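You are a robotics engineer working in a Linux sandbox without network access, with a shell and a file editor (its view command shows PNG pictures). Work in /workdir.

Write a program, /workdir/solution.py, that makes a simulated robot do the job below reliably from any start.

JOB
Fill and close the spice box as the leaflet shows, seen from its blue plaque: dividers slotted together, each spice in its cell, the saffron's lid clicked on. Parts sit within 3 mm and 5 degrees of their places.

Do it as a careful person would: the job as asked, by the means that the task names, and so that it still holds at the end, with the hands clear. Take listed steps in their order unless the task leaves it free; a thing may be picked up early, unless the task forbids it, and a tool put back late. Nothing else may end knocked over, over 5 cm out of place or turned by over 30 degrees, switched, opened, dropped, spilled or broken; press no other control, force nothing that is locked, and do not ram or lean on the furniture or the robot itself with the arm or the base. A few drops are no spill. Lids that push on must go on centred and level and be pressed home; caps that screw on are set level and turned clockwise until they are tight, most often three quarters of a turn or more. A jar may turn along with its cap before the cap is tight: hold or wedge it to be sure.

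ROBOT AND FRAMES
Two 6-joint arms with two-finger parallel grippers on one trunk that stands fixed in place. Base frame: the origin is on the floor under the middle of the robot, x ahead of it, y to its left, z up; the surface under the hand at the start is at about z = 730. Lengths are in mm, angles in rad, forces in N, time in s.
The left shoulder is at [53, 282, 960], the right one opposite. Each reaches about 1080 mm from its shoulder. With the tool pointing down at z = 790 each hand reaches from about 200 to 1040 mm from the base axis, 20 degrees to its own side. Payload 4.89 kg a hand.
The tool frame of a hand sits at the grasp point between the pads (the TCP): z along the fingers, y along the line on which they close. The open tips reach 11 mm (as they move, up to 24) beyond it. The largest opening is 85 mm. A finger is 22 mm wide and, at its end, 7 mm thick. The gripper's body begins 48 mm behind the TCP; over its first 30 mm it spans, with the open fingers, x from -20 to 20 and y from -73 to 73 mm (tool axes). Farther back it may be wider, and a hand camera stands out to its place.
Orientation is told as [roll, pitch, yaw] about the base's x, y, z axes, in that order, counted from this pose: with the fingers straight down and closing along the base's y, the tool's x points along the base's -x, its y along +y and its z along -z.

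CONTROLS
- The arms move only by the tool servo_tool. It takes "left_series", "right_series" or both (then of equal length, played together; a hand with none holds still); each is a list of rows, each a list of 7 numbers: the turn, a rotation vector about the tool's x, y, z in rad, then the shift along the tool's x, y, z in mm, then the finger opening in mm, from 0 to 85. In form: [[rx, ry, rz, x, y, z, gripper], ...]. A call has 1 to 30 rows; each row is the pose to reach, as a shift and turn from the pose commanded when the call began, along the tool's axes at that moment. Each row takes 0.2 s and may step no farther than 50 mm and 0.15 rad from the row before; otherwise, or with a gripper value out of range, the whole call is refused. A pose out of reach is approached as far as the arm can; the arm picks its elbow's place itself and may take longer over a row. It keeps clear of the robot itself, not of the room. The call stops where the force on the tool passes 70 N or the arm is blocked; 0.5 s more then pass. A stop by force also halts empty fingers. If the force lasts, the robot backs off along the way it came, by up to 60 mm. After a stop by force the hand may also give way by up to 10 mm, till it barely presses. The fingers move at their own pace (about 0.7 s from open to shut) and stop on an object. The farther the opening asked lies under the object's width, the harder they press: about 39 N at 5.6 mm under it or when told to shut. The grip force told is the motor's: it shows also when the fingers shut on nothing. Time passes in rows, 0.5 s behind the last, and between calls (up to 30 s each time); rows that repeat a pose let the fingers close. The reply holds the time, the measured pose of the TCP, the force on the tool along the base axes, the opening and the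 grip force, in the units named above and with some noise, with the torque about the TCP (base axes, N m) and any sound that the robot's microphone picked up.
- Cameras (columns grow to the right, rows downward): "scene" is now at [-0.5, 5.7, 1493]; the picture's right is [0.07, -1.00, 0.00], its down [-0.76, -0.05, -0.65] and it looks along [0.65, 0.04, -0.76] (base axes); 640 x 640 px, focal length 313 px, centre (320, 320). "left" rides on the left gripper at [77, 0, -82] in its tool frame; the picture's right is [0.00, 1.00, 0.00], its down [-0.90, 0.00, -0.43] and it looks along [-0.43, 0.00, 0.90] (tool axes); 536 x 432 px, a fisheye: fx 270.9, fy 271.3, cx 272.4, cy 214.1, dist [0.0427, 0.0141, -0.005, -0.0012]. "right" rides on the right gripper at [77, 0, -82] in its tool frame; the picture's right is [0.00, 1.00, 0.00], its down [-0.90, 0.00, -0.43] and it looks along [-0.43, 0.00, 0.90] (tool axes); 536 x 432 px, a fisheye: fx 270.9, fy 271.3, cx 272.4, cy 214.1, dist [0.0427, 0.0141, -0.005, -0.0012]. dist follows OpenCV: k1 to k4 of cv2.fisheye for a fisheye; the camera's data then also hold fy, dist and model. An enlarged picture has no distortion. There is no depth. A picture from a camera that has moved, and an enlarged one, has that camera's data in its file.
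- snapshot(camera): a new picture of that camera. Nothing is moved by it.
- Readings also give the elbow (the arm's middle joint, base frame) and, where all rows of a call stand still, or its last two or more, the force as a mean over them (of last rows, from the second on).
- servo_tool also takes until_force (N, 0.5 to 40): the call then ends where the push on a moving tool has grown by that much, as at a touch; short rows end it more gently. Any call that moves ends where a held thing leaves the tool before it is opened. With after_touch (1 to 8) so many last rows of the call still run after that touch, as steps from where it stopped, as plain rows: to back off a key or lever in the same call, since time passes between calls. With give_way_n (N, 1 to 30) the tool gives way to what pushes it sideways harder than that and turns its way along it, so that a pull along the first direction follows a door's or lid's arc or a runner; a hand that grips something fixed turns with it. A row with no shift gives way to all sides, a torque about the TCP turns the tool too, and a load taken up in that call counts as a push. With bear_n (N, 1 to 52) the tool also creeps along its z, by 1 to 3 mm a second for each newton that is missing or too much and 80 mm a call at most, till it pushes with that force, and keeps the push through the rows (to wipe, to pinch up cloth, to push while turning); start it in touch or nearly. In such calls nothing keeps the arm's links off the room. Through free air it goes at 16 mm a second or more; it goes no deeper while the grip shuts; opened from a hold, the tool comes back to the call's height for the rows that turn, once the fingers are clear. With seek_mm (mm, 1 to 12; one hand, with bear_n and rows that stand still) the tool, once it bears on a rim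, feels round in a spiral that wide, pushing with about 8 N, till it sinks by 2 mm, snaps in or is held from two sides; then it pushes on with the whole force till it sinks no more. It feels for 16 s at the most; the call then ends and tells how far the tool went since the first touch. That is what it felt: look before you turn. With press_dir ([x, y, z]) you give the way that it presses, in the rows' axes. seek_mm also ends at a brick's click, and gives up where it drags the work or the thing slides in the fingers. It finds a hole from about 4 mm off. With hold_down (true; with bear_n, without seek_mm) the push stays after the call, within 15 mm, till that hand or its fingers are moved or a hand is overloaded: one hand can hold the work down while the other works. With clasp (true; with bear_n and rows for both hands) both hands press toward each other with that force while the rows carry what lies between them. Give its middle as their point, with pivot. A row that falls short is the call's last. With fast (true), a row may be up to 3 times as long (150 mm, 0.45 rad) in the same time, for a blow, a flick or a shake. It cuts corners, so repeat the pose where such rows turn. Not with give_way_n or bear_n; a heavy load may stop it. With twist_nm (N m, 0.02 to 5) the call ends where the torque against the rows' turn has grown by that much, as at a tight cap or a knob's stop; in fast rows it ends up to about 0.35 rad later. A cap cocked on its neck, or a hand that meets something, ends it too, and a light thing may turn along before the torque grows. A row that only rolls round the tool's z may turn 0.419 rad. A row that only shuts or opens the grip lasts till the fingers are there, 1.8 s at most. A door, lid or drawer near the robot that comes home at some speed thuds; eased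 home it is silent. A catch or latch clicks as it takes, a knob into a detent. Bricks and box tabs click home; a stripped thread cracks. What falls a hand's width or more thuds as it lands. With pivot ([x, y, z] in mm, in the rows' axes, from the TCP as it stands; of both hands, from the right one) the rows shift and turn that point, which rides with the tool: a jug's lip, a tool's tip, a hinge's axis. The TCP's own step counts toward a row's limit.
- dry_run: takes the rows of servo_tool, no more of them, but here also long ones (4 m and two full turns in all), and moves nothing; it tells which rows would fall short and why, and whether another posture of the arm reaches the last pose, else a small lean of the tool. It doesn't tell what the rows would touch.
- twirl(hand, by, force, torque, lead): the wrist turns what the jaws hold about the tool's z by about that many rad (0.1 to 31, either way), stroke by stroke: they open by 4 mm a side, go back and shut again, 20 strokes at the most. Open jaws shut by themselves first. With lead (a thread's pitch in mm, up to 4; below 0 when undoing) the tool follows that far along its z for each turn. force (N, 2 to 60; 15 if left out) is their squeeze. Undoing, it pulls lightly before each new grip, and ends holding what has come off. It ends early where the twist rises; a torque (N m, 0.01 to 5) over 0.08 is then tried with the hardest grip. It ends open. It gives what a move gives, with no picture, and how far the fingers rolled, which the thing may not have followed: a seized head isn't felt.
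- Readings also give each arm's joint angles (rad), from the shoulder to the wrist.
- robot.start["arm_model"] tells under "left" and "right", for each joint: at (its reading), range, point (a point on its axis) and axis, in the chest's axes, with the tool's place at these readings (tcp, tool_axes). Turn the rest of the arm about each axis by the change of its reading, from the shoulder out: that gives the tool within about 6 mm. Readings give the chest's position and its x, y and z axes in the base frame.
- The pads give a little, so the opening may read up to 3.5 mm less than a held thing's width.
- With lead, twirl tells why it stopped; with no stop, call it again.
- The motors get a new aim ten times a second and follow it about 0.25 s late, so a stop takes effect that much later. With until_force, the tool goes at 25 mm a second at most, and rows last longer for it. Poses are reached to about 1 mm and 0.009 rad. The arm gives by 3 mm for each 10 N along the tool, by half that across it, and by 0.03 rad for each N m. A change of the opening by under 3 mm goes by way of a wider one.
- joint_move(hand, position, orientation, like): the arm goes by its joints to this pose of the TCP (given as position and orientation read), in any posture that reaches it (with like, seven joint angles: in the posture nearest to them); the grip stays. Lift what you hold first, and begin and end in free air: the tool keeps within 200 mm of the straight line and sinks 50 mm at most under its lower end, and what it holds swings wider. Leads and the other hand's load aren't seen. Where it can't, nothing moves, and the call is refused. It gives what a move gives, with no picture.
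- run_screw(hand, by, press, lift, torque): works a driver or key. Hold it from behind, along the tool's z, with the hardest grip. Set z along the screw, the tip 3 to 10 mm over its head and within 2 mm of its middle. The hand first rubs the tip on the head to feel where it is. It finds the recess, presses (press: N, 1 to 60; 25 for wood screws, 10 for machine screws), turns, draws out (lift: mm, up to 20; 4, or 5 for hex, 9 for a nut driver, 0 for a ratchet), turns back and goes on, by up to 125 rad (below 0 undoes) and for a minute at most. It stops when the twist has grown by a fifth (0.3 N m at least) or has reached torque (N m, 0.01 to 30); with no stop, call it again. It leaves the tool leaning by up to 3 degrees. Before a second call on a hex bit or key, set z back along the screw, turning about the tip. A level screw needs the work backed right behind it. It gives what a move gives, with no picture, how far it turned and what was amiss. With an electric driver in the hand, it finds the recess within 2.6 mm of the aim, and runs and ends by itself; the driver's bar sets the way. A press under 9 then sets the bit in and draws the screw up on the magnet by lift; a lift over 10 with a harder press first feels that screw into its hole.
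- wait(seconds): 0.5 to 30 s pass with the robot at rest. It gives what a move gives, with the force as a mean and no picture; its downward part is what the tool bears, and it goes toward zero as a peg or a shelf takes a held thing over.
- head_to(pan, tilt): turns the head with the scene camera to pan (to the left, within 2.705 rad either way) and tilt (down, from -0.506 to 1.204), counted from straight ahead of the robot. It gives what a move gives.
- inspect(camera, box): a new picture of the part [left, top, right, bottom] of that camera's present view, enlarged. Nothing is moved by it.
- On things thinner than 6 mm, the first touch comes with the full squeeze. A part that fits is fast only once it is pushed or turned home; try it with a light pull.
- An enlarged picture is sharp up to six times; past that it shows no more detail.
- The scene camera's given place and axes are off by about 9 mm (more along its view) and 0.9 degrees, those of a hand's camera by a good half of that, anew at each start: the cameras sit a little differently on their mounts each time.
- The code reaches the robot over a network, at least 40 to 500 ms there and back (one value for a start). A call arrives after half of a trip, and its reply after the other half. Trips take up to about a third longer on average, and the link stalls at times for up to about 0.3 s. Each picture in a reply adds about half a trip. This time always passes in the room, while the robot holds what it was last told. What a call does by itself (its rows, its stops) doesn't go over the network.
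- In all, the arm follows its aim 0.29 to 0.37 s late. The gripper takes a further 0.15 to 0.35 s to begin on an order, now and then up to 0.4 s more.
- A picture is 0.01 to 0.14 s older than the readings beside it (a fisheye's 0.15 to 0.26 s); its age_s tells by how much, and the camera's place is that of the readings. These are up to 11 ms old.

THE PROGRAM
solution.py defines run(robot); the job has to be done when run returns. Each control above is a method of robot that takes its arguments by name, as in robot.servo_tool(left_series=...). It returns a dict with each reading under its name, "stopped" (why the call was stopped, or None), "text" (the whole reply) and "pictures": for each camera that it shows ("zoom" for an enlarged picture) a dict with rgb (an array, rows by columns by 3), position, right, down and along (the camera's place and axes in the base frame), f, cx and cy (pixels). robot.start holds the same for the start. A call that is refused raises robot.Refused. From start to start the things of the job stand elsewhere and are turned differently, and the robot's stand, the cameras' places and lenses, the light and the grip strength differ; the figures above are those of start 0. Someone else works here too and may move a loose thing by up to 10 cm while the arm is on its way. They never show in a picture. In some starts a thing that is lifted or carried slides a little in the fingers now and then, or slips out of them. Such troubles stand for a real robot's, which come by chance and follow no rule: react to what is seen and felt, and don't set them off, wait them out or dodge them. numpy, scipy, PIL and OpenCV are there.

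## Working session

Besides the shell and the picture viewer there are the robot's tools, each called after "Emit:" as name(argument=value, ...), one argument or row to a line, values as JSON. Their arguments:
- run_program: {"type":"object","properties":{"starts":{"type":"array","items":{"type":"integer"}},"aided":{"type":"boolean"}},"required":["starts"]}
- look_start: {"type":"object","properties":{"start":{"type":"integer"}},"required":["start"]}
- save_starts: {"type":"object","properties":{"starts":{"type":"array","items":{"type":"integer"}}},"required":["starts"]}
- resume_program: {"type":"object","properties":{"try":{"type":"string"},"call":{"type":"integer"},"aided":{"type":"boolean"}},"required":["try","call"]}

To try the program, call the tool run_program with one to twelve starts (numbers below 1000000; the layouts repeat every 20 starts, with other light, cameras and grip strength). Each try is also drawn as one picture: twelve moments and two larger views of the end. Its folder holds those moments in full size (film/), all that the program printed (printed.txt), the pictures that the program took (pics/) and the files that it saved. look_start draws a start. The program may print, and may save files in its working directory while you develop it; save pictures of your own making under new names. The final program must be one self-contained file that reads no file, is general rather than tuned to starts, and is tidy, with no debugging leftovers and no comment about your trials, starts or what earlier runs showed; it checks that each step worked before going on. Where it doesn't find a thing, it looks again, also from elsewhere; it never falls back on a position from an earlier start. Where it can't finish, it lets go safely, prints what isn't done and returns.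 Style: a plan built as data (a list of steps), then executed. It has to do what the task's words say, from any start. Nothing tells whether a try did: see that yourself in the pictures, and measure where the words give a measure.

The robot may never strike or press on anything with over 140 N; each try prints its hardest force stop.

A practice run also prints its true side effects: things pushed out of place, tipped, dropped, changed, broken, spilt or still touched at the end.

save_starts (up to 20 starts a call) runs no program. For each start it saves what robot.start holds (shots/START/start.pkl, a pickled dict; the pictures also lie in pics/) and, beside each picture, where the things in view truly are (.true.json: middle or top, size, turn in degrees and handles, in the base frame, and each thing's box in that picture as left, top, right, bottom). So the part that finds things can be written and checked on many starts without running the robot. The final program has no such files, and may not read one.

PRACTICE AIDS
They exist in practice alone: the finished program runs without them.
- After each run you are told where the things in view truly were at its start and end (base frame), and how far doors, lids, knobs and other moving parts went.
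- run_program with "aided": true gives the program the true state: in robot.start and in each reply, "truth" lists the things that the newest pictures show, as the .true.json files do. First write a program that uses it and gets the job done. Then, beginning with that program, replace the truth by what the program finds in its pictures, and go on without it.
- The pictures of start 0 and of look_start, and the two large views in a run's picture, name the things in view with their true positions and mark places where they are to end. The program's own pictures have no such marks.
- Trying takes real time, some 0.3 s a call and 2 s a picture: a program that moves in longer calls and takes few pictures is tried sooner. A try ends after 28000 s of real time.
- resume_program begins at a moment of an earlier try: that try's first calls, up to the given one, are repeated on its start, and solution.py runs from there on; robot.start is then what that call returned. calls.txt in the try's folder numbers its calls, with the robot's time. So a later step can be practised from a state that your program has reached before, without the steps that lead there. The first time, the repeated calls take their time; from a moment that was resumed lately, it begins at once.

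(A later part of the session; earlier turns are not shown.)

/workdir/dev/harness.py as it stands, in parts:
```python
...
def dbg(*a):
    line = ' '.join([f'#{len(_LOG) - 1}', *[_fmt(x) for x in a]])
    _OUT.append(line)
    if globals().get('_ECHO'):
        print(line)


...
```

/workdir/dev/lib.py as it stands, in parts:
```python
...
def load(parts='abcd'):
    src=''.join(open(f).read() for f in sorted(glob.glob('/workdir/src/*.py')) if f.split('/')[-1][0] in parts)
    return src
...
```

View /workdir/tmp/m.png

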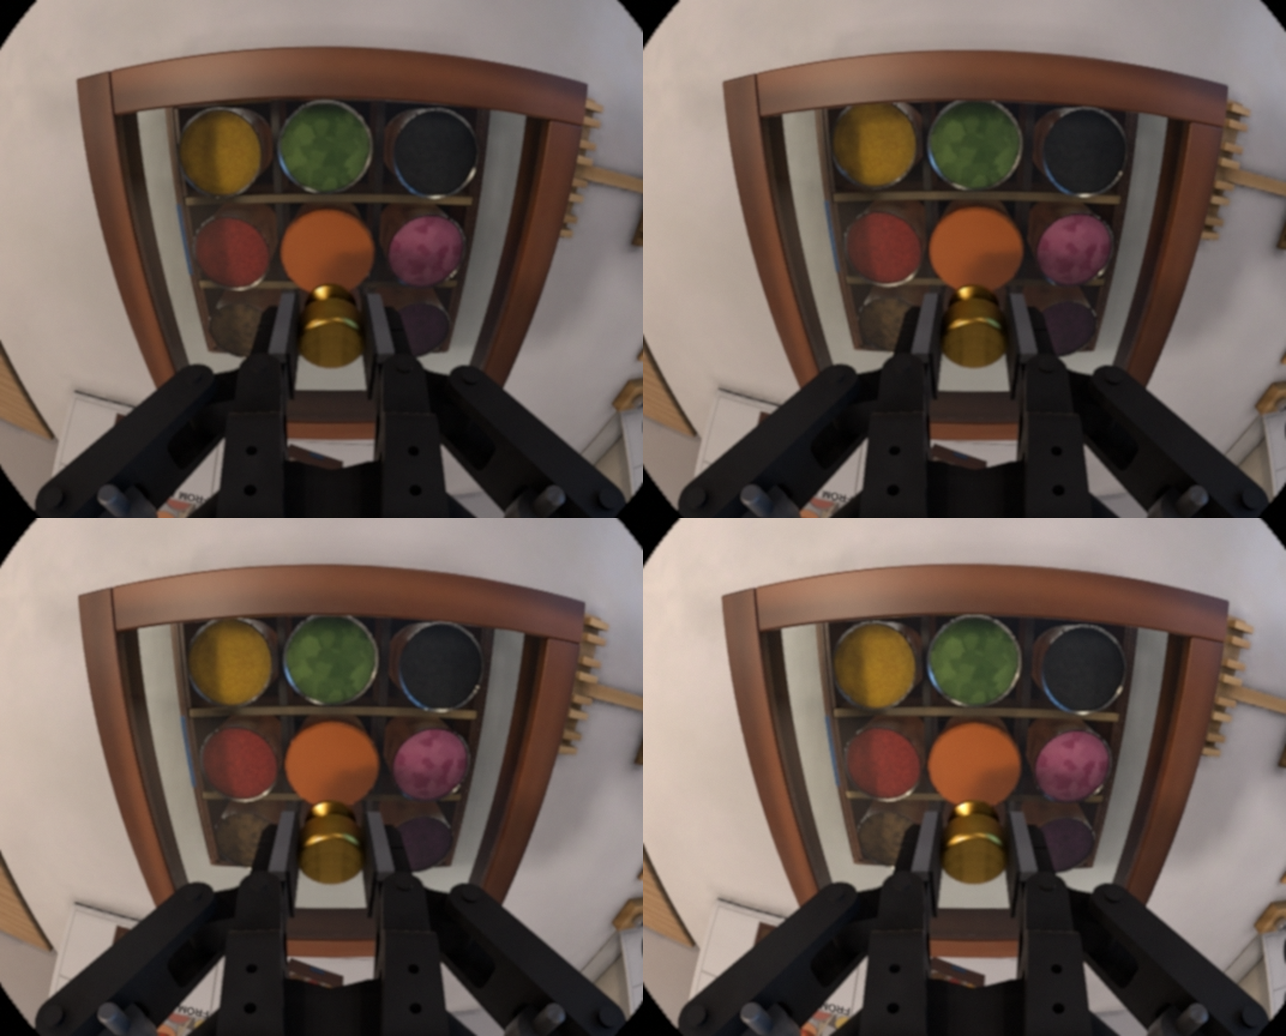

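```bash
cd /workdir && sed -n '/STEP close the box 0/,$p' runs/023_start64/dbg.txt | cut -c1-190 | head -42; grep -B32 -m1 "TROUBLE it does not go in" runs/023_start63/dbg.txt | cut -c1-170
```

```text
#557 STEP close the box 0
#558    play left 4 {} None [638.27 114.14 917.77 0.0020 0.159 0.0030] -1.00 -0.05 85.20 
#559    square [573.83 114.76 -0.0237] 1.00 58
#560    play left 13 {} None [829.18 360.45 976.64 0.0000 0.0090 0.0050] -0.30 0.03 85.20 
#562    play left 8 {} None [858.09 360.65 898.63 0.0000 0.104 0.0050] 0.10 -0.04 85.20 
#563    lid [0.597 -1.033 -0.129 -0.0017 -0.0003 -0.0173] 0.87
#564    play left 4 {} None [819.95 359.33 860.90 0.138 0.0050 0.0090] 0.30 -0.03 48.00 
#565    play left 4 {} None [820.05 360.43 825.60 0.138 0.0050 0.0090] -0.80 0.02 48.00 
#566    play left 3 {} None [820.85 358.63 825.60 0.147 -0.0040 0.0000] 0.50 -0.02 48.00 
#567    play left 3 {} None [820.85 358.63 825.60 0.138 0.0070 0.0000] -0.60 -0.02 48.00 
#568    play left 8 {'until_force': 4} None [821.25 358.63 795.80 0.138 0.0070 0.0000] -1.00 -0.03 48.00 
#569    play left 5 {} None [821.25 358.83 796.10 0.136 0.0070 0.0020] 0.70 0.00 25.70 
#569 held lid [0.441 0.168 27.43]
#570    play left 7 {} stopped in row 7 (left hand): the held thing left the tool; the commanded pose is now the measured one [820.35 357.23 862.90 0.138 0.0070 0.0000] -1.40 -0.01 0.00 
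#570 TROUBLE the part slipped out of the fingers 
#571    play left 5 {} None [820.25 357.23 862.90 0.138 0.0050 0.0000] 0.20 -0.00 10.90 
#572    play left 4 {} None [820.45 357.23 893.10 0.138 0.0050 0.0000] 0.10 -0.02 10.90 
#572 STEP close the box 1
#573    play left 13 {} None [637.85 115.63 918.10 0.0030 0.143 0.0020] 0.00 -0.01 85.10 
#574    square [573.52 114.57 -0.0237] 1.00 58
#575    play left 13 {} None [826.59 359.43 976.70 0.0000 -0.0020 0.0000] 0.70 0.03 85.10 
#577    play left 8 {} None [858.91 358.92 900.00 0.0000 0.100 -0.0030] -0.40 -0.04 85.10 
#578    lid [-0.632 -1.786 0.164 -0.0019 0.0025 -0.0002] 0.87
#579    play left 4 {} None [820.31 357.21 860.93 0.140 -0.0040 0.0020] -1.20 0.02 48.20 
#580    play left 4 {} None [820.11 356.11 825.63 0.138 -0.0040 0.0020] 0.30 0.01 48.20 
#581    play left 3 {} None [819.91 357.11 826.03 0.138 -0.0040 0.0020] -0.20 -0.00 48.20 
#582    play left 8 {'until_force': 4} None [820.91 358.31 795.53 0.138 -0.0020 0.0020] 1.00 -0.02 48.20 
#583    play left 5 {} None [820.41 358.11 795.73 0.138 -0.0020 0.0000] -0.20 -0.00 25.60 
#583 held lid [0.620 -0.859 26.90]
#584    play left 7 {} None [820.21 358.01 867.23 0.138 -0.0020 0.0020] -2.80 -0.03 25.60 
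#585    play left 12 {} None [572.81 358.41 867.43 0.138 0.0040 0.0000] -3.40 -0.05 25.60 
#586    play left 15 {} None [572.91 115.91 868.23 -0.0250 0.0020 0.0000] -3.70 0.01 25.60 
#587    lid [-0.267 -0.253 0.0758 0.0019 0.0007 0.0001] 0.95
#588    play left 1 {} None [573.44 115.16 868.05 -0.0240 -0.0070 0.0020] -4.00 0.02 25.60 
#589    play left 7 {} None [574.04 115.26 843.35 -0.0240 -0.0070 0.0020] -3.50 -0.01 25.60 
#590    play left 15 {'until_force': 2.0} None [574.64 114.56 827.45 -0.0240 -0.0070 0.0020] -2.90 0.01 25.60 
#591    play left 9 {'until_force': 4} stopped in row 6  touch [574.74 114.56 825.75 -0.0240 -0.0070 0.0020] -4.50 -0.00 25.60 
#591 depth -0.57 off [0.407 -0.308 -0.570 0.0014 -0.0043 0.0039]
#592    play left 5 {} None [574.44 115.56 825.85 -0.0240 -0.0070 0.0020] -0.10 0.00 36.80 
#593    play left 4 {} None [574.94 114.76 863.85 -0.0240 -0.0070 0.0020] 0.50 -0.03 36.80 
#594    play left 4 {} None [573.64 114.56 863.75 -0.0240 -0.0070 0.0020] -0.10 0.01 36.80 
#595    play left 5 {} None [573.74 114.56 863.75 -0.0250 0.0020 0.0000] 0.70 -0.01 0.00 
#96    play left 5 {} None [547.09 -25.05 860.04 1.544 -0.0020 0.0000] -0.40 -0.01 0.00 
#97    play left 12 {} None [496.79 222.45 880.54 1.197 0.0020 -0.0020] -0.40 0.02 40.00 
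#98    divider fit [497.20 222.37 766.16 1.198 4.84] 1.00 3.99 0.93 -0.22
#99    play left 4 {} None [497.39 223.26 859.98 1.197 0.0020 -0.0020] -0.70 -0.02 40.00 
#100    divider fit [497.34 222.76 765.86 1.197 4.83] 1.00 3.99 0.96 -0.22
#101    play left 7 {} None [496.67 223.60 800.12 1.197 0.0020 -0.0020] -0.90 -0.01 18.10 
#102    play left 3 {} None [497.47 222.10 800.32 1.197 0.0020 -0.0020] -0.20 0.03 18.10 
#103    play left 3 {} None [497.47 222.20 799.22 1.197 0.0020 -0.0020] -0.50 -0.01 18.10 
#104    play left 9 {'until_force': 4} None [497.27 221.70 766.82 1.197 -0.0070 0.0020] 0.20 -0.01 18.10 
#105    play left 5 {} None [497.27 221.70 766.82 1.197 -0.0070 0.0020] 0.10 0.00 5.20 
#105 held left pale divider [-1.010 0.317 0.970]
#106    play left 7 {} None [497.87 222.50 836.02 1.197 -0.0070 0.0020] 0.10 0.01 5.20 
#107    play left 16 {} None [575.37 -26.90 834.92 -0.0350 -0.0090 0.0020] -0.40 0.01 5.20 
#108    square [575.01 -26.73 -0.0366] 0.99 22
#109    play left 4 {} None [575.22 3.253 835.08 -0.0350 -0.0090 0.0040] -1.30 0.00 5.20 
#110    play left 7 {} None [576.22 4.75 807.68 -0.0350 -0.0090 0.0050] 0.10 0.01 5.20 
#111    play left 3 {} None [575.12 2.953 807.48 -0.0350 -0.0090 0.0050] -0.20 -0.01 5.20 
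#112    play left 15 {'until_force': 1.0} stopped in row 12 touch [574.72 0.853 798.68 -0.0350 -0.0070 -0.0040] -0.20 0.01 5.20 
#112 depth 30.72 off [-0.346 -1.831 30.72 0.0020 -0.0000 -0.0060]
#113    play left 14 {'bear_n': 1.0} None [574.22 -0.147 798.38 -0.0370 -0.0030 0.0000] 1.00 0.08 5.20 
#113 depth 30.42 off [-0.846 -2.831 30.42 0.0000 0.0040 -0.0020]
#114    play left 14 {'bear_n': 1.0} None [574.42 -0.347 798.08 -0.0350 -0.0030 -0.0010] -0.10 0.06 5.20 
#114 depth 30.12 off [-0.646 -3.031 30.12 0.0020 0.0040 -0.0030]
#115    play left 14 {'bear_n': 1.0} None [574.22 -0.247 798.08 -0.0330 -0.0050 0.0020] 0.80 0.01 5.20 
#115 depth 30.12 off [-0.846 -2.931 30.12 0.0040 0.0020 0.0000]
#116    play left 14 {'bear_n': 1.0} None [574.32 -0.0469 797.88 -0.0330 -0.0030 -0.0050] -0.80 -0.03 5.20 
#116 depth 29.92 off [-0.746 -2.731 29.92 0.0040 0.0040 -0.0070]
#117    play left 14 {'bear_n': 1.0} None [574.02 -0.0469 797.88 -0.0330 -0.0040 -0.0020] -0.90 -0.00 5.20 
#117 depth 29.92 off [-1.046 -2.731 29.92 0.0040 0.0030 -0.0040]
#118    play left 14 {'bear_n': 1.0} None [574.72 -0.0469 797.08 -0.0330 -0.0100 0.0020] -0.20 0.00 5.20 
#118 depth 29.12 off [-0.346 -2.731 29.12 0.0040 -0.0030 0.0000]
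#119    play left 14 {'bear_n': 1.0} None [574.82 -0.0469 794.08 -0.0330 -0.0070 -0.0020] -0.50 0.07 5.20 
#119 TROUBLE it does not go in 
```

```bash
cd /workdir && grep -B42 -m1 "TROUBLE it does not go in" runs/023_start68/dbg.txt | cut -c1-170
```

```text
#527    play right 7 {} None [658.99 178.17 979.26 -0.766 -0.0030 0.0000] 0.10 0.02 85.20 
#528    play right 22 {} None [469.89 -450.13 1060.36 0.0020 -0.0020 0.0000] 0.10 0.00 85.20 
#529    play left 14 {} None [778.54 136.15 973.42 -0.0020 -0.0940 -0.0050] 0.40 0.01 85.20 
#530    play left 27 {'until_force': 4} None [865.44 42.35 949.42 -0.0020 -0.0940 -0.0050] -0.30 -0.01 85.20 
#531    play left 2 {} None [865.54 42.45 949.42 -0.0020 -0.0960 -0.0050] 0.00 0.01 85.20 
#532    disc [869.57 30.09 742.00 27.45] (0.89)
#532 pick cap [869.57 30.09 742.00] left 0.00 -0.77 -0.10
#533    play left 24 {'until_force': 4} None [865.80 27.49 835.20 -0.0020 -0.0960 -0.0050] 0.10 0.03 85.20 
#534    play left 3 {} None [868.80 31.69 828.60 -0.0020 -0.105 -0.0050] -0.20 0.05 85.20 
#535    centre [869.57 30.09 742.00] [1.600 0.1000 0.0000] 0.95
#537    play left 1 {} None [868.86 31.59 828.75 -0.0020 -0.103 0.0020] 0.40 -0.02 66.00 
#538    play left 12 {'until_force': 4} None [869.86 30.89 767.55 -0.0020 -0.103 0.0020] 0.20 0.03 66.00 
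#539    play left 2 {} None [869.76 30.69 767.85 -0.0020 -0.103 0.0020] 0.00 0.02 66.00 
#540    play left 3 {} None [869.96 29.79 770.25 -0.0020 -0.103 0.0020] 0.20 -0.01 66.00 
#541    play left 3 {} None [868.86 29.39 769.95 -0.0020 -0.103 0.0020] -0.70 -0.01 66.00 
#542    play left 5 {'until_force': 4} None [869.16 29.49 752.05 -0.0020 -0.103 0.0020] 0.60 -0.01 66.00 
#543    play left 5 {} None [868.96 30.49 752.75 -0.0020 -0.101 0.0020] 2.20 -0.03 54.30 
#543 held cap [-1.118 -0.320 10.92]
#544    play left 7 {} None [869.46 31.59 824.25 -0.0020 -0.101 0.0000] 0.30 0.03 54.30 
#545    play left 1 {} None [868.26 31.19 837.75 -0.0020 -0.101 0.0000] -0.50 -0.00 54.30 
#546    play left 8 {} None [720.26 29.99 837.15 -0.0020 -0.0960 -0.0020] -0.10 0.01 54.30 
#547    play left 11 {} None [720.86 120.69 837.35 -0.773 -0.103 0.0000] -0.70 -0.00 54.30 
#548    square [721.22 120.32 0.0159] 0.73 31
#549    play left 8 {} None [772.47 72.32 863.53 -0.773 -0.103 0.0000] -0.10 -0.03 54.30 
#550    centre [721.22 120.32 783.00] [0.1000 0.400 0.0000] 0.98
#552    play left 7 {} None [720.04 123.66 864.81 -0.773 -0.0990 0.0050] 0.20 0.01 54.30 
#553    play left 9 {} None [719.44 122.16 814.11 -0.773 -0.0990 0.0050] 0.20 0.02 54.30 
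#554    play left 15 {'until_force': 3.0} stopped in row 11 touch [721.34 123.66 805.91 -0.773 -0.0990 0.0050] 0.10 -0.01 54.30 
#554 depth 9.16 off [1.612 1.404 9.16 0.0005 0.0020 0.0030]
#555    play left 14 {'bear_n': 3.0} None [720.84 123.46 805.91 -0.773 -0.0990 0.0040] 2.60 0.01 54.30 
#555 depth 9.16 off [1.112 1.204 9.16 0.0005 0.0020 0.0020]
#556    play left 14 {'bear_n': 3.0} None [720.94 123.36 806.01 -0.773 -0.0990 0.0040] 2.70 -0.03 54.30 
#556 depth 9.26 off [1.212 1.104 9.26 0.0005 0.0020 0.0020]
#557    play left 14 {'bear_n': 3.0} None [721.04 122.96 805.91 -0.773 -0.101 0.0020] 1.60 -0.05 54.30 
#557 depth 9.16 off [1.312 0.704 9.16 0.0005 -0.0000 -0.0000]
#558    play left 14 {'bear_n': 3.0} None [720.74 122.46 805.81 -0.773 -0.101 0.0030] 2.00 -0.06 54.30 
#558 depth 9.06 off [1.012 0.204 9.06 0.0005 -0.0000 0.0010]
#559    play left 14 {'bear_n': 3.0} None [720.94 122.26 805.71 -0.773 -0.101 0.0020] 3.50 -0.03 54.30 
#559 depth 8.96 off [1.212 0.0045 8.96 0.0005 -0.0000 -0.0000]
#560    play left 14 {'bear_n': 3.0} None [720.94 122.76 805.71 -0.773 -0.101 0.0030] 3.10 -0.01 54.30 
#560 depth 8.96 off [1.212 0.504 8.96 0.0005 -0.0000 0.0010]
#561    play left 14 {'bear_n': 3.0} None [720.94 123.26 805.61 -0.773 -0.101 0.0030] 2.80 -0.06 54.30 
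#561 TROUBLE it does not go in 
```

```bash
cd /workdir && cat > dev/t_depth.py <<'E'
import sys,glob,re,numpy as np
rows={}
for f in sorted(sum((glob.glob(f'runs/{p}*/dbg.txt') for p in sys.argv[1:]),[])):
    step=None;cur=None
    for l in open(f):
        m=re.match(r'#\d+ STEP (.*) (\d+)',l)
        if m:
            step=m.group(1); kind='dark' if 'dark' in step else 'pale' if 'pale' in step else 'cup' if 'put' in step else 'cap' if 'click' in step else 'lid' if 'close' in step else None
            cur=None
        if 'TROUBLE' in l: kind=None
        m=re.match(r'#\d+ depth (\S+) off \[(.*)\]',l)
        if m and kind:
            v=[float(x) for x in m.group(2).split()]
            if cur is None:
                cur=[f.split('/')[1],[]]; rows.setdefault(kind,[]).append(cur)
            cur[1].append(v)
for k,r in rows.items():
    n=np.array([len(c[1]) for c in r]); off=np.array([np.hypot(*c[1][0][:2]) for c in r])
    print(k,len(r),'tries',np.bincount(n),'off first: med %.2f 90%% %.2f max %.2f'%(np.median(off),np.percentile(off,90),off.max()))
    if k!='cup':
        for c in r:
            if len(c[1])>1: print('   ',c[0],[(round(v[0],1),round(v[1],1),round(v[2],1)) for v in c[1]])
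E
python3 dev/t_depth.py 023 016
```

```text
dark 45 tries [ 0  7 26 10  2] off first: med 0.58 90% 1.25 max 2.16
    016_start39 [(-0.1, -0.3, 27.9), (-0.0, -1.3, 0.7)]
    016_start39 [(-0.0, -0.2, 29.6), (-0.1, -0.7, 1.0)]
    016_start40 [(0.7, -0.3, 29.1), (-0.3, 0.3, 0.6)]
    016_start41 [(-0.6, 0.0, 29.4), (0.1, 0.4, 0.9)]
    016_start41 [(0.1, -0.5, 28.8), (-0.3, 0.2, 0.3)]
    016_start44 [(-0.1, -0.6, 29.0), (-0.0, -0.5, 1.0)]
    016_start44 [(0.2, -0.4, 28.7), (0.2, -0.8, 0.2)]
    016_start45 [(0.2, -0.5, 28.9), (-0.1, -0.7, 0.4)]
    016_start46 [(-0.2, -0.3, 28.4), (0.0, -0.7, 0.8)]
    016_start47 [(0.3, -1.2, 28.5), (0.6, -0.9, 1.0)]
    016_start47 [(-0.0, 1.3, 29.9), (-0.2, 0.8, 25.6), (0.8, 0.9, 0.3)]
    016_start49 [(0.4, -0.2, 28.8), (0.3, 0.9, 0.9)]
    016_start51 [(0.1, -0.2, 28.4), (0.2, -1.0, 0.9)]
    016_start51 [(0.1, 0.5, 29.0), (0.4, 0.8, 1.0)]
    016_start52 [(-0.3, 0.1, 33.0), (-0.9, -0.5, 31.6), (-0.8, -0.4, 4.7)]
    016_start52 [(0.2, -0.5, 28.8), (-0.2, -0.8, 28.4), (-0.3, -1.0, 0.7)]
    023_start60 [(0.1, 0.0, 28.3), (0.4, -0.5, 0.8)]
    023_start61 [(1.2, 0.3, 30.0), (0.8, 0.1, 28.1), (0.9, 1.5, 0.9)]
    023_start61 [(-0.9, 0.6, 29.4), (-1.7, -0.1, 0.9)]
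    023_start62 [(0.3, 0.6, 28.4), (0.4, 0.2, 0.7)]
    023_start62 [(0.5, 0.2, 28.8), (-0.1, -0.2, 0.5)]
    023_start63 [(1.6, 1.4, 30.2), (1.2, 1.1, 28.4), (0.6, 1.0, 0.9)]
    023_start63 [(0.6, -0.3, 28.6), (0.4, -0.6, 26.6), (0.3, -0.6, 0.7)]
    023_start64 [(0.1, -0.1, 29.3), (0.4, -0.6, 28.2), (0.0, -0.2, 1.1)]
    023_start64 [(0.2, 0.0, 33.7), (0.1, 0.4, 5.2)]
    023_start65 [(0.1, 0.1, 28.4), (0.3, 0.1, 0.6)]
    023_start65 [(0.5, 0.6, 32.9), (-0.3, -0.3, 27.2), (-0.9, 0.0, 3.8)]
    023_start66 [(1.5, 0.1, 29.3), (1.1, -0.4, 0.7)]
    023_start66 [(0.6, -0.6, 29.2), (1.1, -0.6, 0.7)]
    023_start67 [(0.1, 0.2, 28.7), (0.1, -0.4, 0.7)]
    023_start67 [(-0.0, -0.6, 28.9), (-0.3, -0.7, 0.6)]
    023_start68 [(1.2, -0.3, 29.7), (1.1, -0.4, 28.8), (0.9, 0.3, 27.5), (1.9, -0.2, 0.6)]
    023_start68 [(0.2, 0.0, 29.5), (0.2, -0.2, 28.4), (0.7, -0.4, 26.7), (0.7, -0.4, 0.7)]
    023_start69 [(0.0, -0.6, 28.1), (0.1, 0.2, 0.7)]
    023_start69 [(-0.1, 0.8, 30.2), (-0.8, 0.7, 29.5), (-0.8, 1.0, 1.1)]
    023_start70 [(0.4, 0.8, 29.2), (0.6, 0.8, 27.8), (0.1, 1.0, 0.5)]
    023_start70 [(0.7, -0.4, 29.2), (0.7, 0.2, 0.9)]
    023_start71 [(0.3, 0.5, 28.1), (0.9, 0.4, 0.4)]
pale 43 tries [ 0 10 25  6  1  0  0  1] off first: med 0.59 90% 1.16 max 1.86
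    016_start39 [(-0.3, -0.4, 27.8), (-0.0, -0.5, 0.7)]
    016_start39 [(0.7, 0.6, 29.9), (0.7, 0.5, 1.0)]
    016_start41 [(1.4, 0.9, 30.0), (1.4, -0.0, 0.8)]
    016_start44 [(0.2, 0.0, 29.1), (0.3, 0.3, 0.5)]
    016_start44 [(-0.3, -0.3, 29.3), (-0.4, -0.7, 26.6), (-0.1, -0.5, 0.9)]
    016_start45 [(0.0, -0.5, 27.2), (0.1, -0.5, 0.2)]
    016_start46 [(0.2, -0.0, 29.1), (0.2, -0.4, 0.9)]
    016_start47 [(0.0, 0.2, 29.5), (0.6, 0.1, 1.3)]
    016_start47 [(-0.7, 0.8, 29.7), (-1.0, 0.8, 28.9), (-0.9, 0.7, 1.2)]
    016_start50 [(-0.3, -0.3, 28.8), (-0.2, -0.3, 1.0)]
    016_start50 [(-0.5, 0.2, 28.9), (-0.3, -0.6, 27.4), (-0.0, -0.3, 1.0)]
    016_start51 [(0.9, -0.3, 28.7), (1.1, -0.8, 3.5)]
    016_start51 [(-0.2, 0.7, 29.0), (-0.6, 1.0, 1.0)]
    016_start52 [(0.6, -0.4, 28.5), (0.5, -0.2, 1.0)]
    016_start52 [(-0.2, -0.1, 30.5), (-0.0, -0.4, 1.1)]
    023_start60 [(-0.5, -0.7, 28.5), (0.4, -0.4, 1.0)]
    023_start61 [(0.5, 0.4, 29.2), (0.7, 0.2, 1.2)]
    023_start61 [(-0.9, -0.7, 29.7), (0.0, -1.6, 1.1)]
    023_start63 [(-0.3, -1.8, 30.7), (-0.8, -2.8, 30.4), (-0.6, -3.0, 30.1), (-0.8, -2.9, 30.1), (-0.7, -2.7, 29.9), (-1.0, -2.7, 29.9), (-0.3, -2.7, 29.1)]
    023_start63 [(0.4, 0.7, 29.0), (0.4, 0.7, 0.9)]
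    023_start63 [(0.8, 0.7, 30.6), (0.5, 0.6, 29.7), (0.6, 0.6, 27.9), (0.7, 0.6, 1.1)]
    023_start64 [(0.5, -1.1, 29.9), (0.4, -0.8, 28.7), (0.4, -1.0, 0.7)]
    023_start65 [(-0.1, -0.2, 28.4), (-0.4, -0.5, 1.0)]
    023_start66 [(0.5, 0.7, 29.3), (-0.0, -0.4, 0.7)]
    023_start66 [(0.3, -0.5, 29.7), (-0.1, -0.0, 0.8)]
    023_start67 [(0.1, -0.2, 28.2), (0.1, -0.5, 1.1)]
    023_start67 [(-0.1, -0.5, 29.1), (-0.5, -0.3, 1.1)]
    023_start68 [(-1.0, -0.1, 29.4), (-1.0, -0.1, 28.8), (-0.4, 0.1, 1.4)]
    023_start69 [(0.6, -0.3, 28.9), (-0.2, -0.1, 0.7)]
    023_start69 [(-0.0, 0.5, 28.9), (-0.4, 0.3, 27.0), (0.1, 0.2, 1.5)]
    023_start70 [(-0.6, -0.1, 29.0), (-0.5, -0.2, 1.0)]
    023_start70 [(-0.8, -0.4, 29.7), (-0.8, -0.3, 0.9)]
    023_start71 [(1.4, 0.0, 29.0), (1.5, 0.2, 0.6)]
cup 189 tries [  0 189] off first: med 0.70 90% 1.48 max 2.99
cap 22 tries [ 0 21  0  0  0  0  0  1] off first: med 0.71 90% 1.53 max 2.14
    023_start68 [(1.6, 1.4, 9.2), (1.1, 1.2, 9.2), (1.2, 1.1, 9.3), (1.3, 0.7, 9.2), (1.0, 0.2, 9.1), (1.2, 0.0, 9.0), (1.2, 0.5, 9.0)]
lid 24 tries [ 0 18  3  0  0  0  0  3] off first: med 0.58 90% 1.37 max 1.66
    016_start51 [(-0.5, -0.8, 3.9), (0.0, -0.4, -0.7)]
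    023_start63 [(-1.2, 0.6, 4.0), (-0.8, 0.4, -0.6)]
    023_start69 [(0.3, -0.0, 15.8), (0.6, -1.3, 14.4), (0.9, -1.2, 12.1), (1.2, -2.8, 8.0), (0.7, -2.7, 6.4), (1.0, -3.0, 6.1), (1.0, -2.7, 6.1)]
    023_start69 [(-0.6, -1.5, 21.6), (-0.7, -1.1, 21.9), (-0.7, -1.8, 21.9), (-0.9, -2.0, 21.9), (-0.8, -1.9, 22.0), (-0.4, -1.6, 22.1), (-0.6, -1.4, 21.9)]
    023_start69 [(0.6, 0.1, 21.3), (-0.8, -0.9, 21.1), (-0.6, -1.0, 21.1), (-0.9, -0.8, 21.0), (-0.4, -0.6, 21.2), (-0.5, -1.1, 21.1), (-0.3, -0.7, 21.3)]
    023_start70 [(-1.3, -0.3, 2.3), (-0.7, -0.6, 0.3)]
```

```bash
cd /workdir && cat dev/lib.py dev/t_seg.py; grep -c . runs/023_start69/calls.txt; grep calibrate runs/023_start69/dbg.txt
```

```text
import glob,pickle,numpy as np,cv2
def load(parts='abcd'):
    src=''.join(open(f).read() for f in sorted(glob.glob('/workdir/src/*.py')) if f.split('/')[-1][0] in parts)
    return src
def thing(t,name): return [x for x in t if x['name']==name]
def getlog(d):
    L=pickle.load(open(d+'/log.pkl','rb'));return L
def getpic(d,L,i,cam=None):
    r=L[i][2];k=cam or list(r['pictures'])[0];p=dict(r['pictures'][k])
    p['rgb']=cv2.imread(picfile(d,L,i,k))[...,::-1].copy();return p
def picfile(d,L,i,k=None):
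    k=k or list(L[i][2]['pictures'])[0]
    files=sorted(glob.glob(f'{d}/pics/*_{k}.png'),key=lambda f:int(f.split('/')[-1].split('_')[0]))
    n=sum(1 for e in L[:i] if isinstance(e[2],dict) and k in e[2]['pictures'])
    return files[n]
class Replay:
    replay=True
    class Refused(Exception):pass
    def __init__(s,d):
        s.d=d;s.L=getlog(d);s.i=0;s.start=s.get(0)
    def get(s,i):
        r=dict(s.L[i][2]);r['pictures']={k:getpic(s.d,s.L,i,k) for k in r['pictures']};return r
    def __getattr__(s,name):
        def call(**kw):
            s.i+=1
            if s.i>=len(s.L) or s.L[s.i][0]!=name: raise SystemExit(f'replay diverged at {s.i}: {name}')
            return s.get(s.i)
        return call
def dbg(*a): print(*a)
import re
def mounts(d):
    M={}
    for l in open(d+'/dbg.txt'):
        m=re.match(r'#\d+ calibrate (\w+) \[(.*?)\]',l)
        if m: M[m.group(1)]=np.array(m.group(2).split(),float)[3:]
    return M
def vec(l,k=0): return np.array(re.findall(r'\[(.*?)\]',l)[k].split(),float)
def lines(d,key): return [(int(l.split()[0][1:]),l.rstrip()) for l in open(d+'/dbg.txt') if key in l]
def getview(G,d,L,i):
    side=L[i][1]['camera'];j=i
    while not isinstance(L[j][2],dict) or f'{side}_width' not in L[j][2]: j-=1
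    return G['View'](getpic(d,L,i),L[j][2][f'{side}_width'],mounts(d).get(side,np.zeros(7)))
def env(parts='abcd'):
    G={'dbg':lambda *a:None};exec(load(parts),G);return G
np.set_printoptions(suppress=True,linewidth=200,precision=2)
import sys;sys.path.insert(0,'dev')
from lib import *
G=env('abcde');globals().update(G)
d=sys.argv[1];L=getlog(d);a,b=int(sys.argv[2]),int(sys.argv[3]);key=sys.argv[4] if len(sys.argv)>4 else None
for i in range(a,b+1):
    n,kw,r=L[i]
    if n=='servo_tool':
        s=[k for k in kw if k.endswith('series')][0];h=s[:-7];o={k:v for k,v in kw.items() if k!=s};A=tool_axes(*r[h+'_orientation'][::-1])
        print(i,h[0],len(kw[s]),*[f'{k[:4]}{v}' for k,v in o.items()],'STOP' if r['stopped'] else '',r[h+'_position'],np.round(r[h+'_orientation'],3).tolist(),'F',np.round(r[h+'_contact_force']@A,1),'T',r[h+'_wrist_torque']@A,r[h+'_width'],r.get('heard') or '',round(r[h+'_gripper_force']))
    if key and r.get('truth'):
        p=np.array(L[i][2].get('left_position',[0,0,0]))
        print('   ',i,[(t['centre'],t['yaw'],t['tilt']) for t in r['truth'] if key in t['name']])
694
#20 calibrate right [587.88 60.13 1.672 3.870 -1.412 -3.919 -0.0058 -0.0097 0.0062 -1.586] (1.00, 1.00, 1.00, 1.00, 1.00, 1.00)
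#36 calibrate left [587.82 59.45 1.671 -1.200 1.104 -4.11 -0.0037 -0.0033 -0.0058 -1.116] (1.00, 0.99, 1.00, 1.00, 1.00, 1.00)
```

```bash
cd /workdir && python3 - <<'E'
import glob,re,pickle,numpy as np
for f in sorted(glob.glob('runs/01[0-6]*/dbg.txt')+glob.glob('runs/023*/dbg.txt')):
    L=open(f).read().split('\n')
    held=None
    for i,l in enumerate(L):
        m=re.match(r'#(\d+) held (\w+)',l)
        if m: held=(int(m.group(1)),l.split('[')[0].split('held')[1])
        if 'TROUBLE the part slipped' in l and held:
            log=pickle.load(open(f.replace('dbg.txt','log.pkl'),'rb'));k=int(l.split()[0][1:])
            s=[x for x in log[held[0]][1] if x.endswith('series')][0][:-7]
            a,b=log[held[0]][2],log[k][2]
            print(f.split('/')[1],held[1],'calls',k-held[0],'moved',np.round(np.subtract(b[s+'_position'],a[s+'_position'])))
E
```

```text
015_start34  divider 1  calls 2 moved [-0.  1. 69.]
015_start37  divider 2  calls 1 moved [-0.  1. 62.]
015_start37  cardamom  calls 1 moved [-1.  0. 70.]
015_start37  cumin  calls 2 moved [-10. 259.  76.]
015_start43  divider 3  calls 1 moved [ 1.  0. 69.]
016_start40  divider 2  calls 2 moved [ 173. -253.   69.]
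016_start45  salt  calls 2 moved [ 48. 117.  77.]
016_start45  cardamom  calls 1 moved [-0.  0. 75.]
016_start45  cumin  calls 2 moved [-134.   -0.   74.]
016_start48  divider 1  calls 2 moved [   0. -133.   68.]
016_start49  divider 2  calls 2 moved [ 34. -92.  68.]
016_start50  nigella  calls 1 moved [ 0.  0. 67.]
016_start50  cumin  calls 1 moved [-1.  0. 59.]
016_start50  turmeric  calls 1 moved [-1.  1. 68.]
016_start51  chilli  calls 2 moved [ 0.  0. 75.]
016_start52  cap  calls 3 moved [-91.   0.  88.]
023_start64  far dark divider  calls 1 moved [-0.  0. 68.]
023_start64  sumac  calls 1 moved [ 1.  0. 68.]
023_start64  chilli  calls 2 moved [ 51. 159.  74.]
023_start64  lid  calls 1 moved [-1. -2. 67.]
023_start65  turmeric  calls 1 moved [ 1. -0. 71.]
023_start68  salt  calls 1 moved [-0.  2. 75.]
023_start71  salt  calls 1 moved [ 2.  1. 71.]
023_start71  cap  calls 3 moved [ 18. 104.  90.]
```

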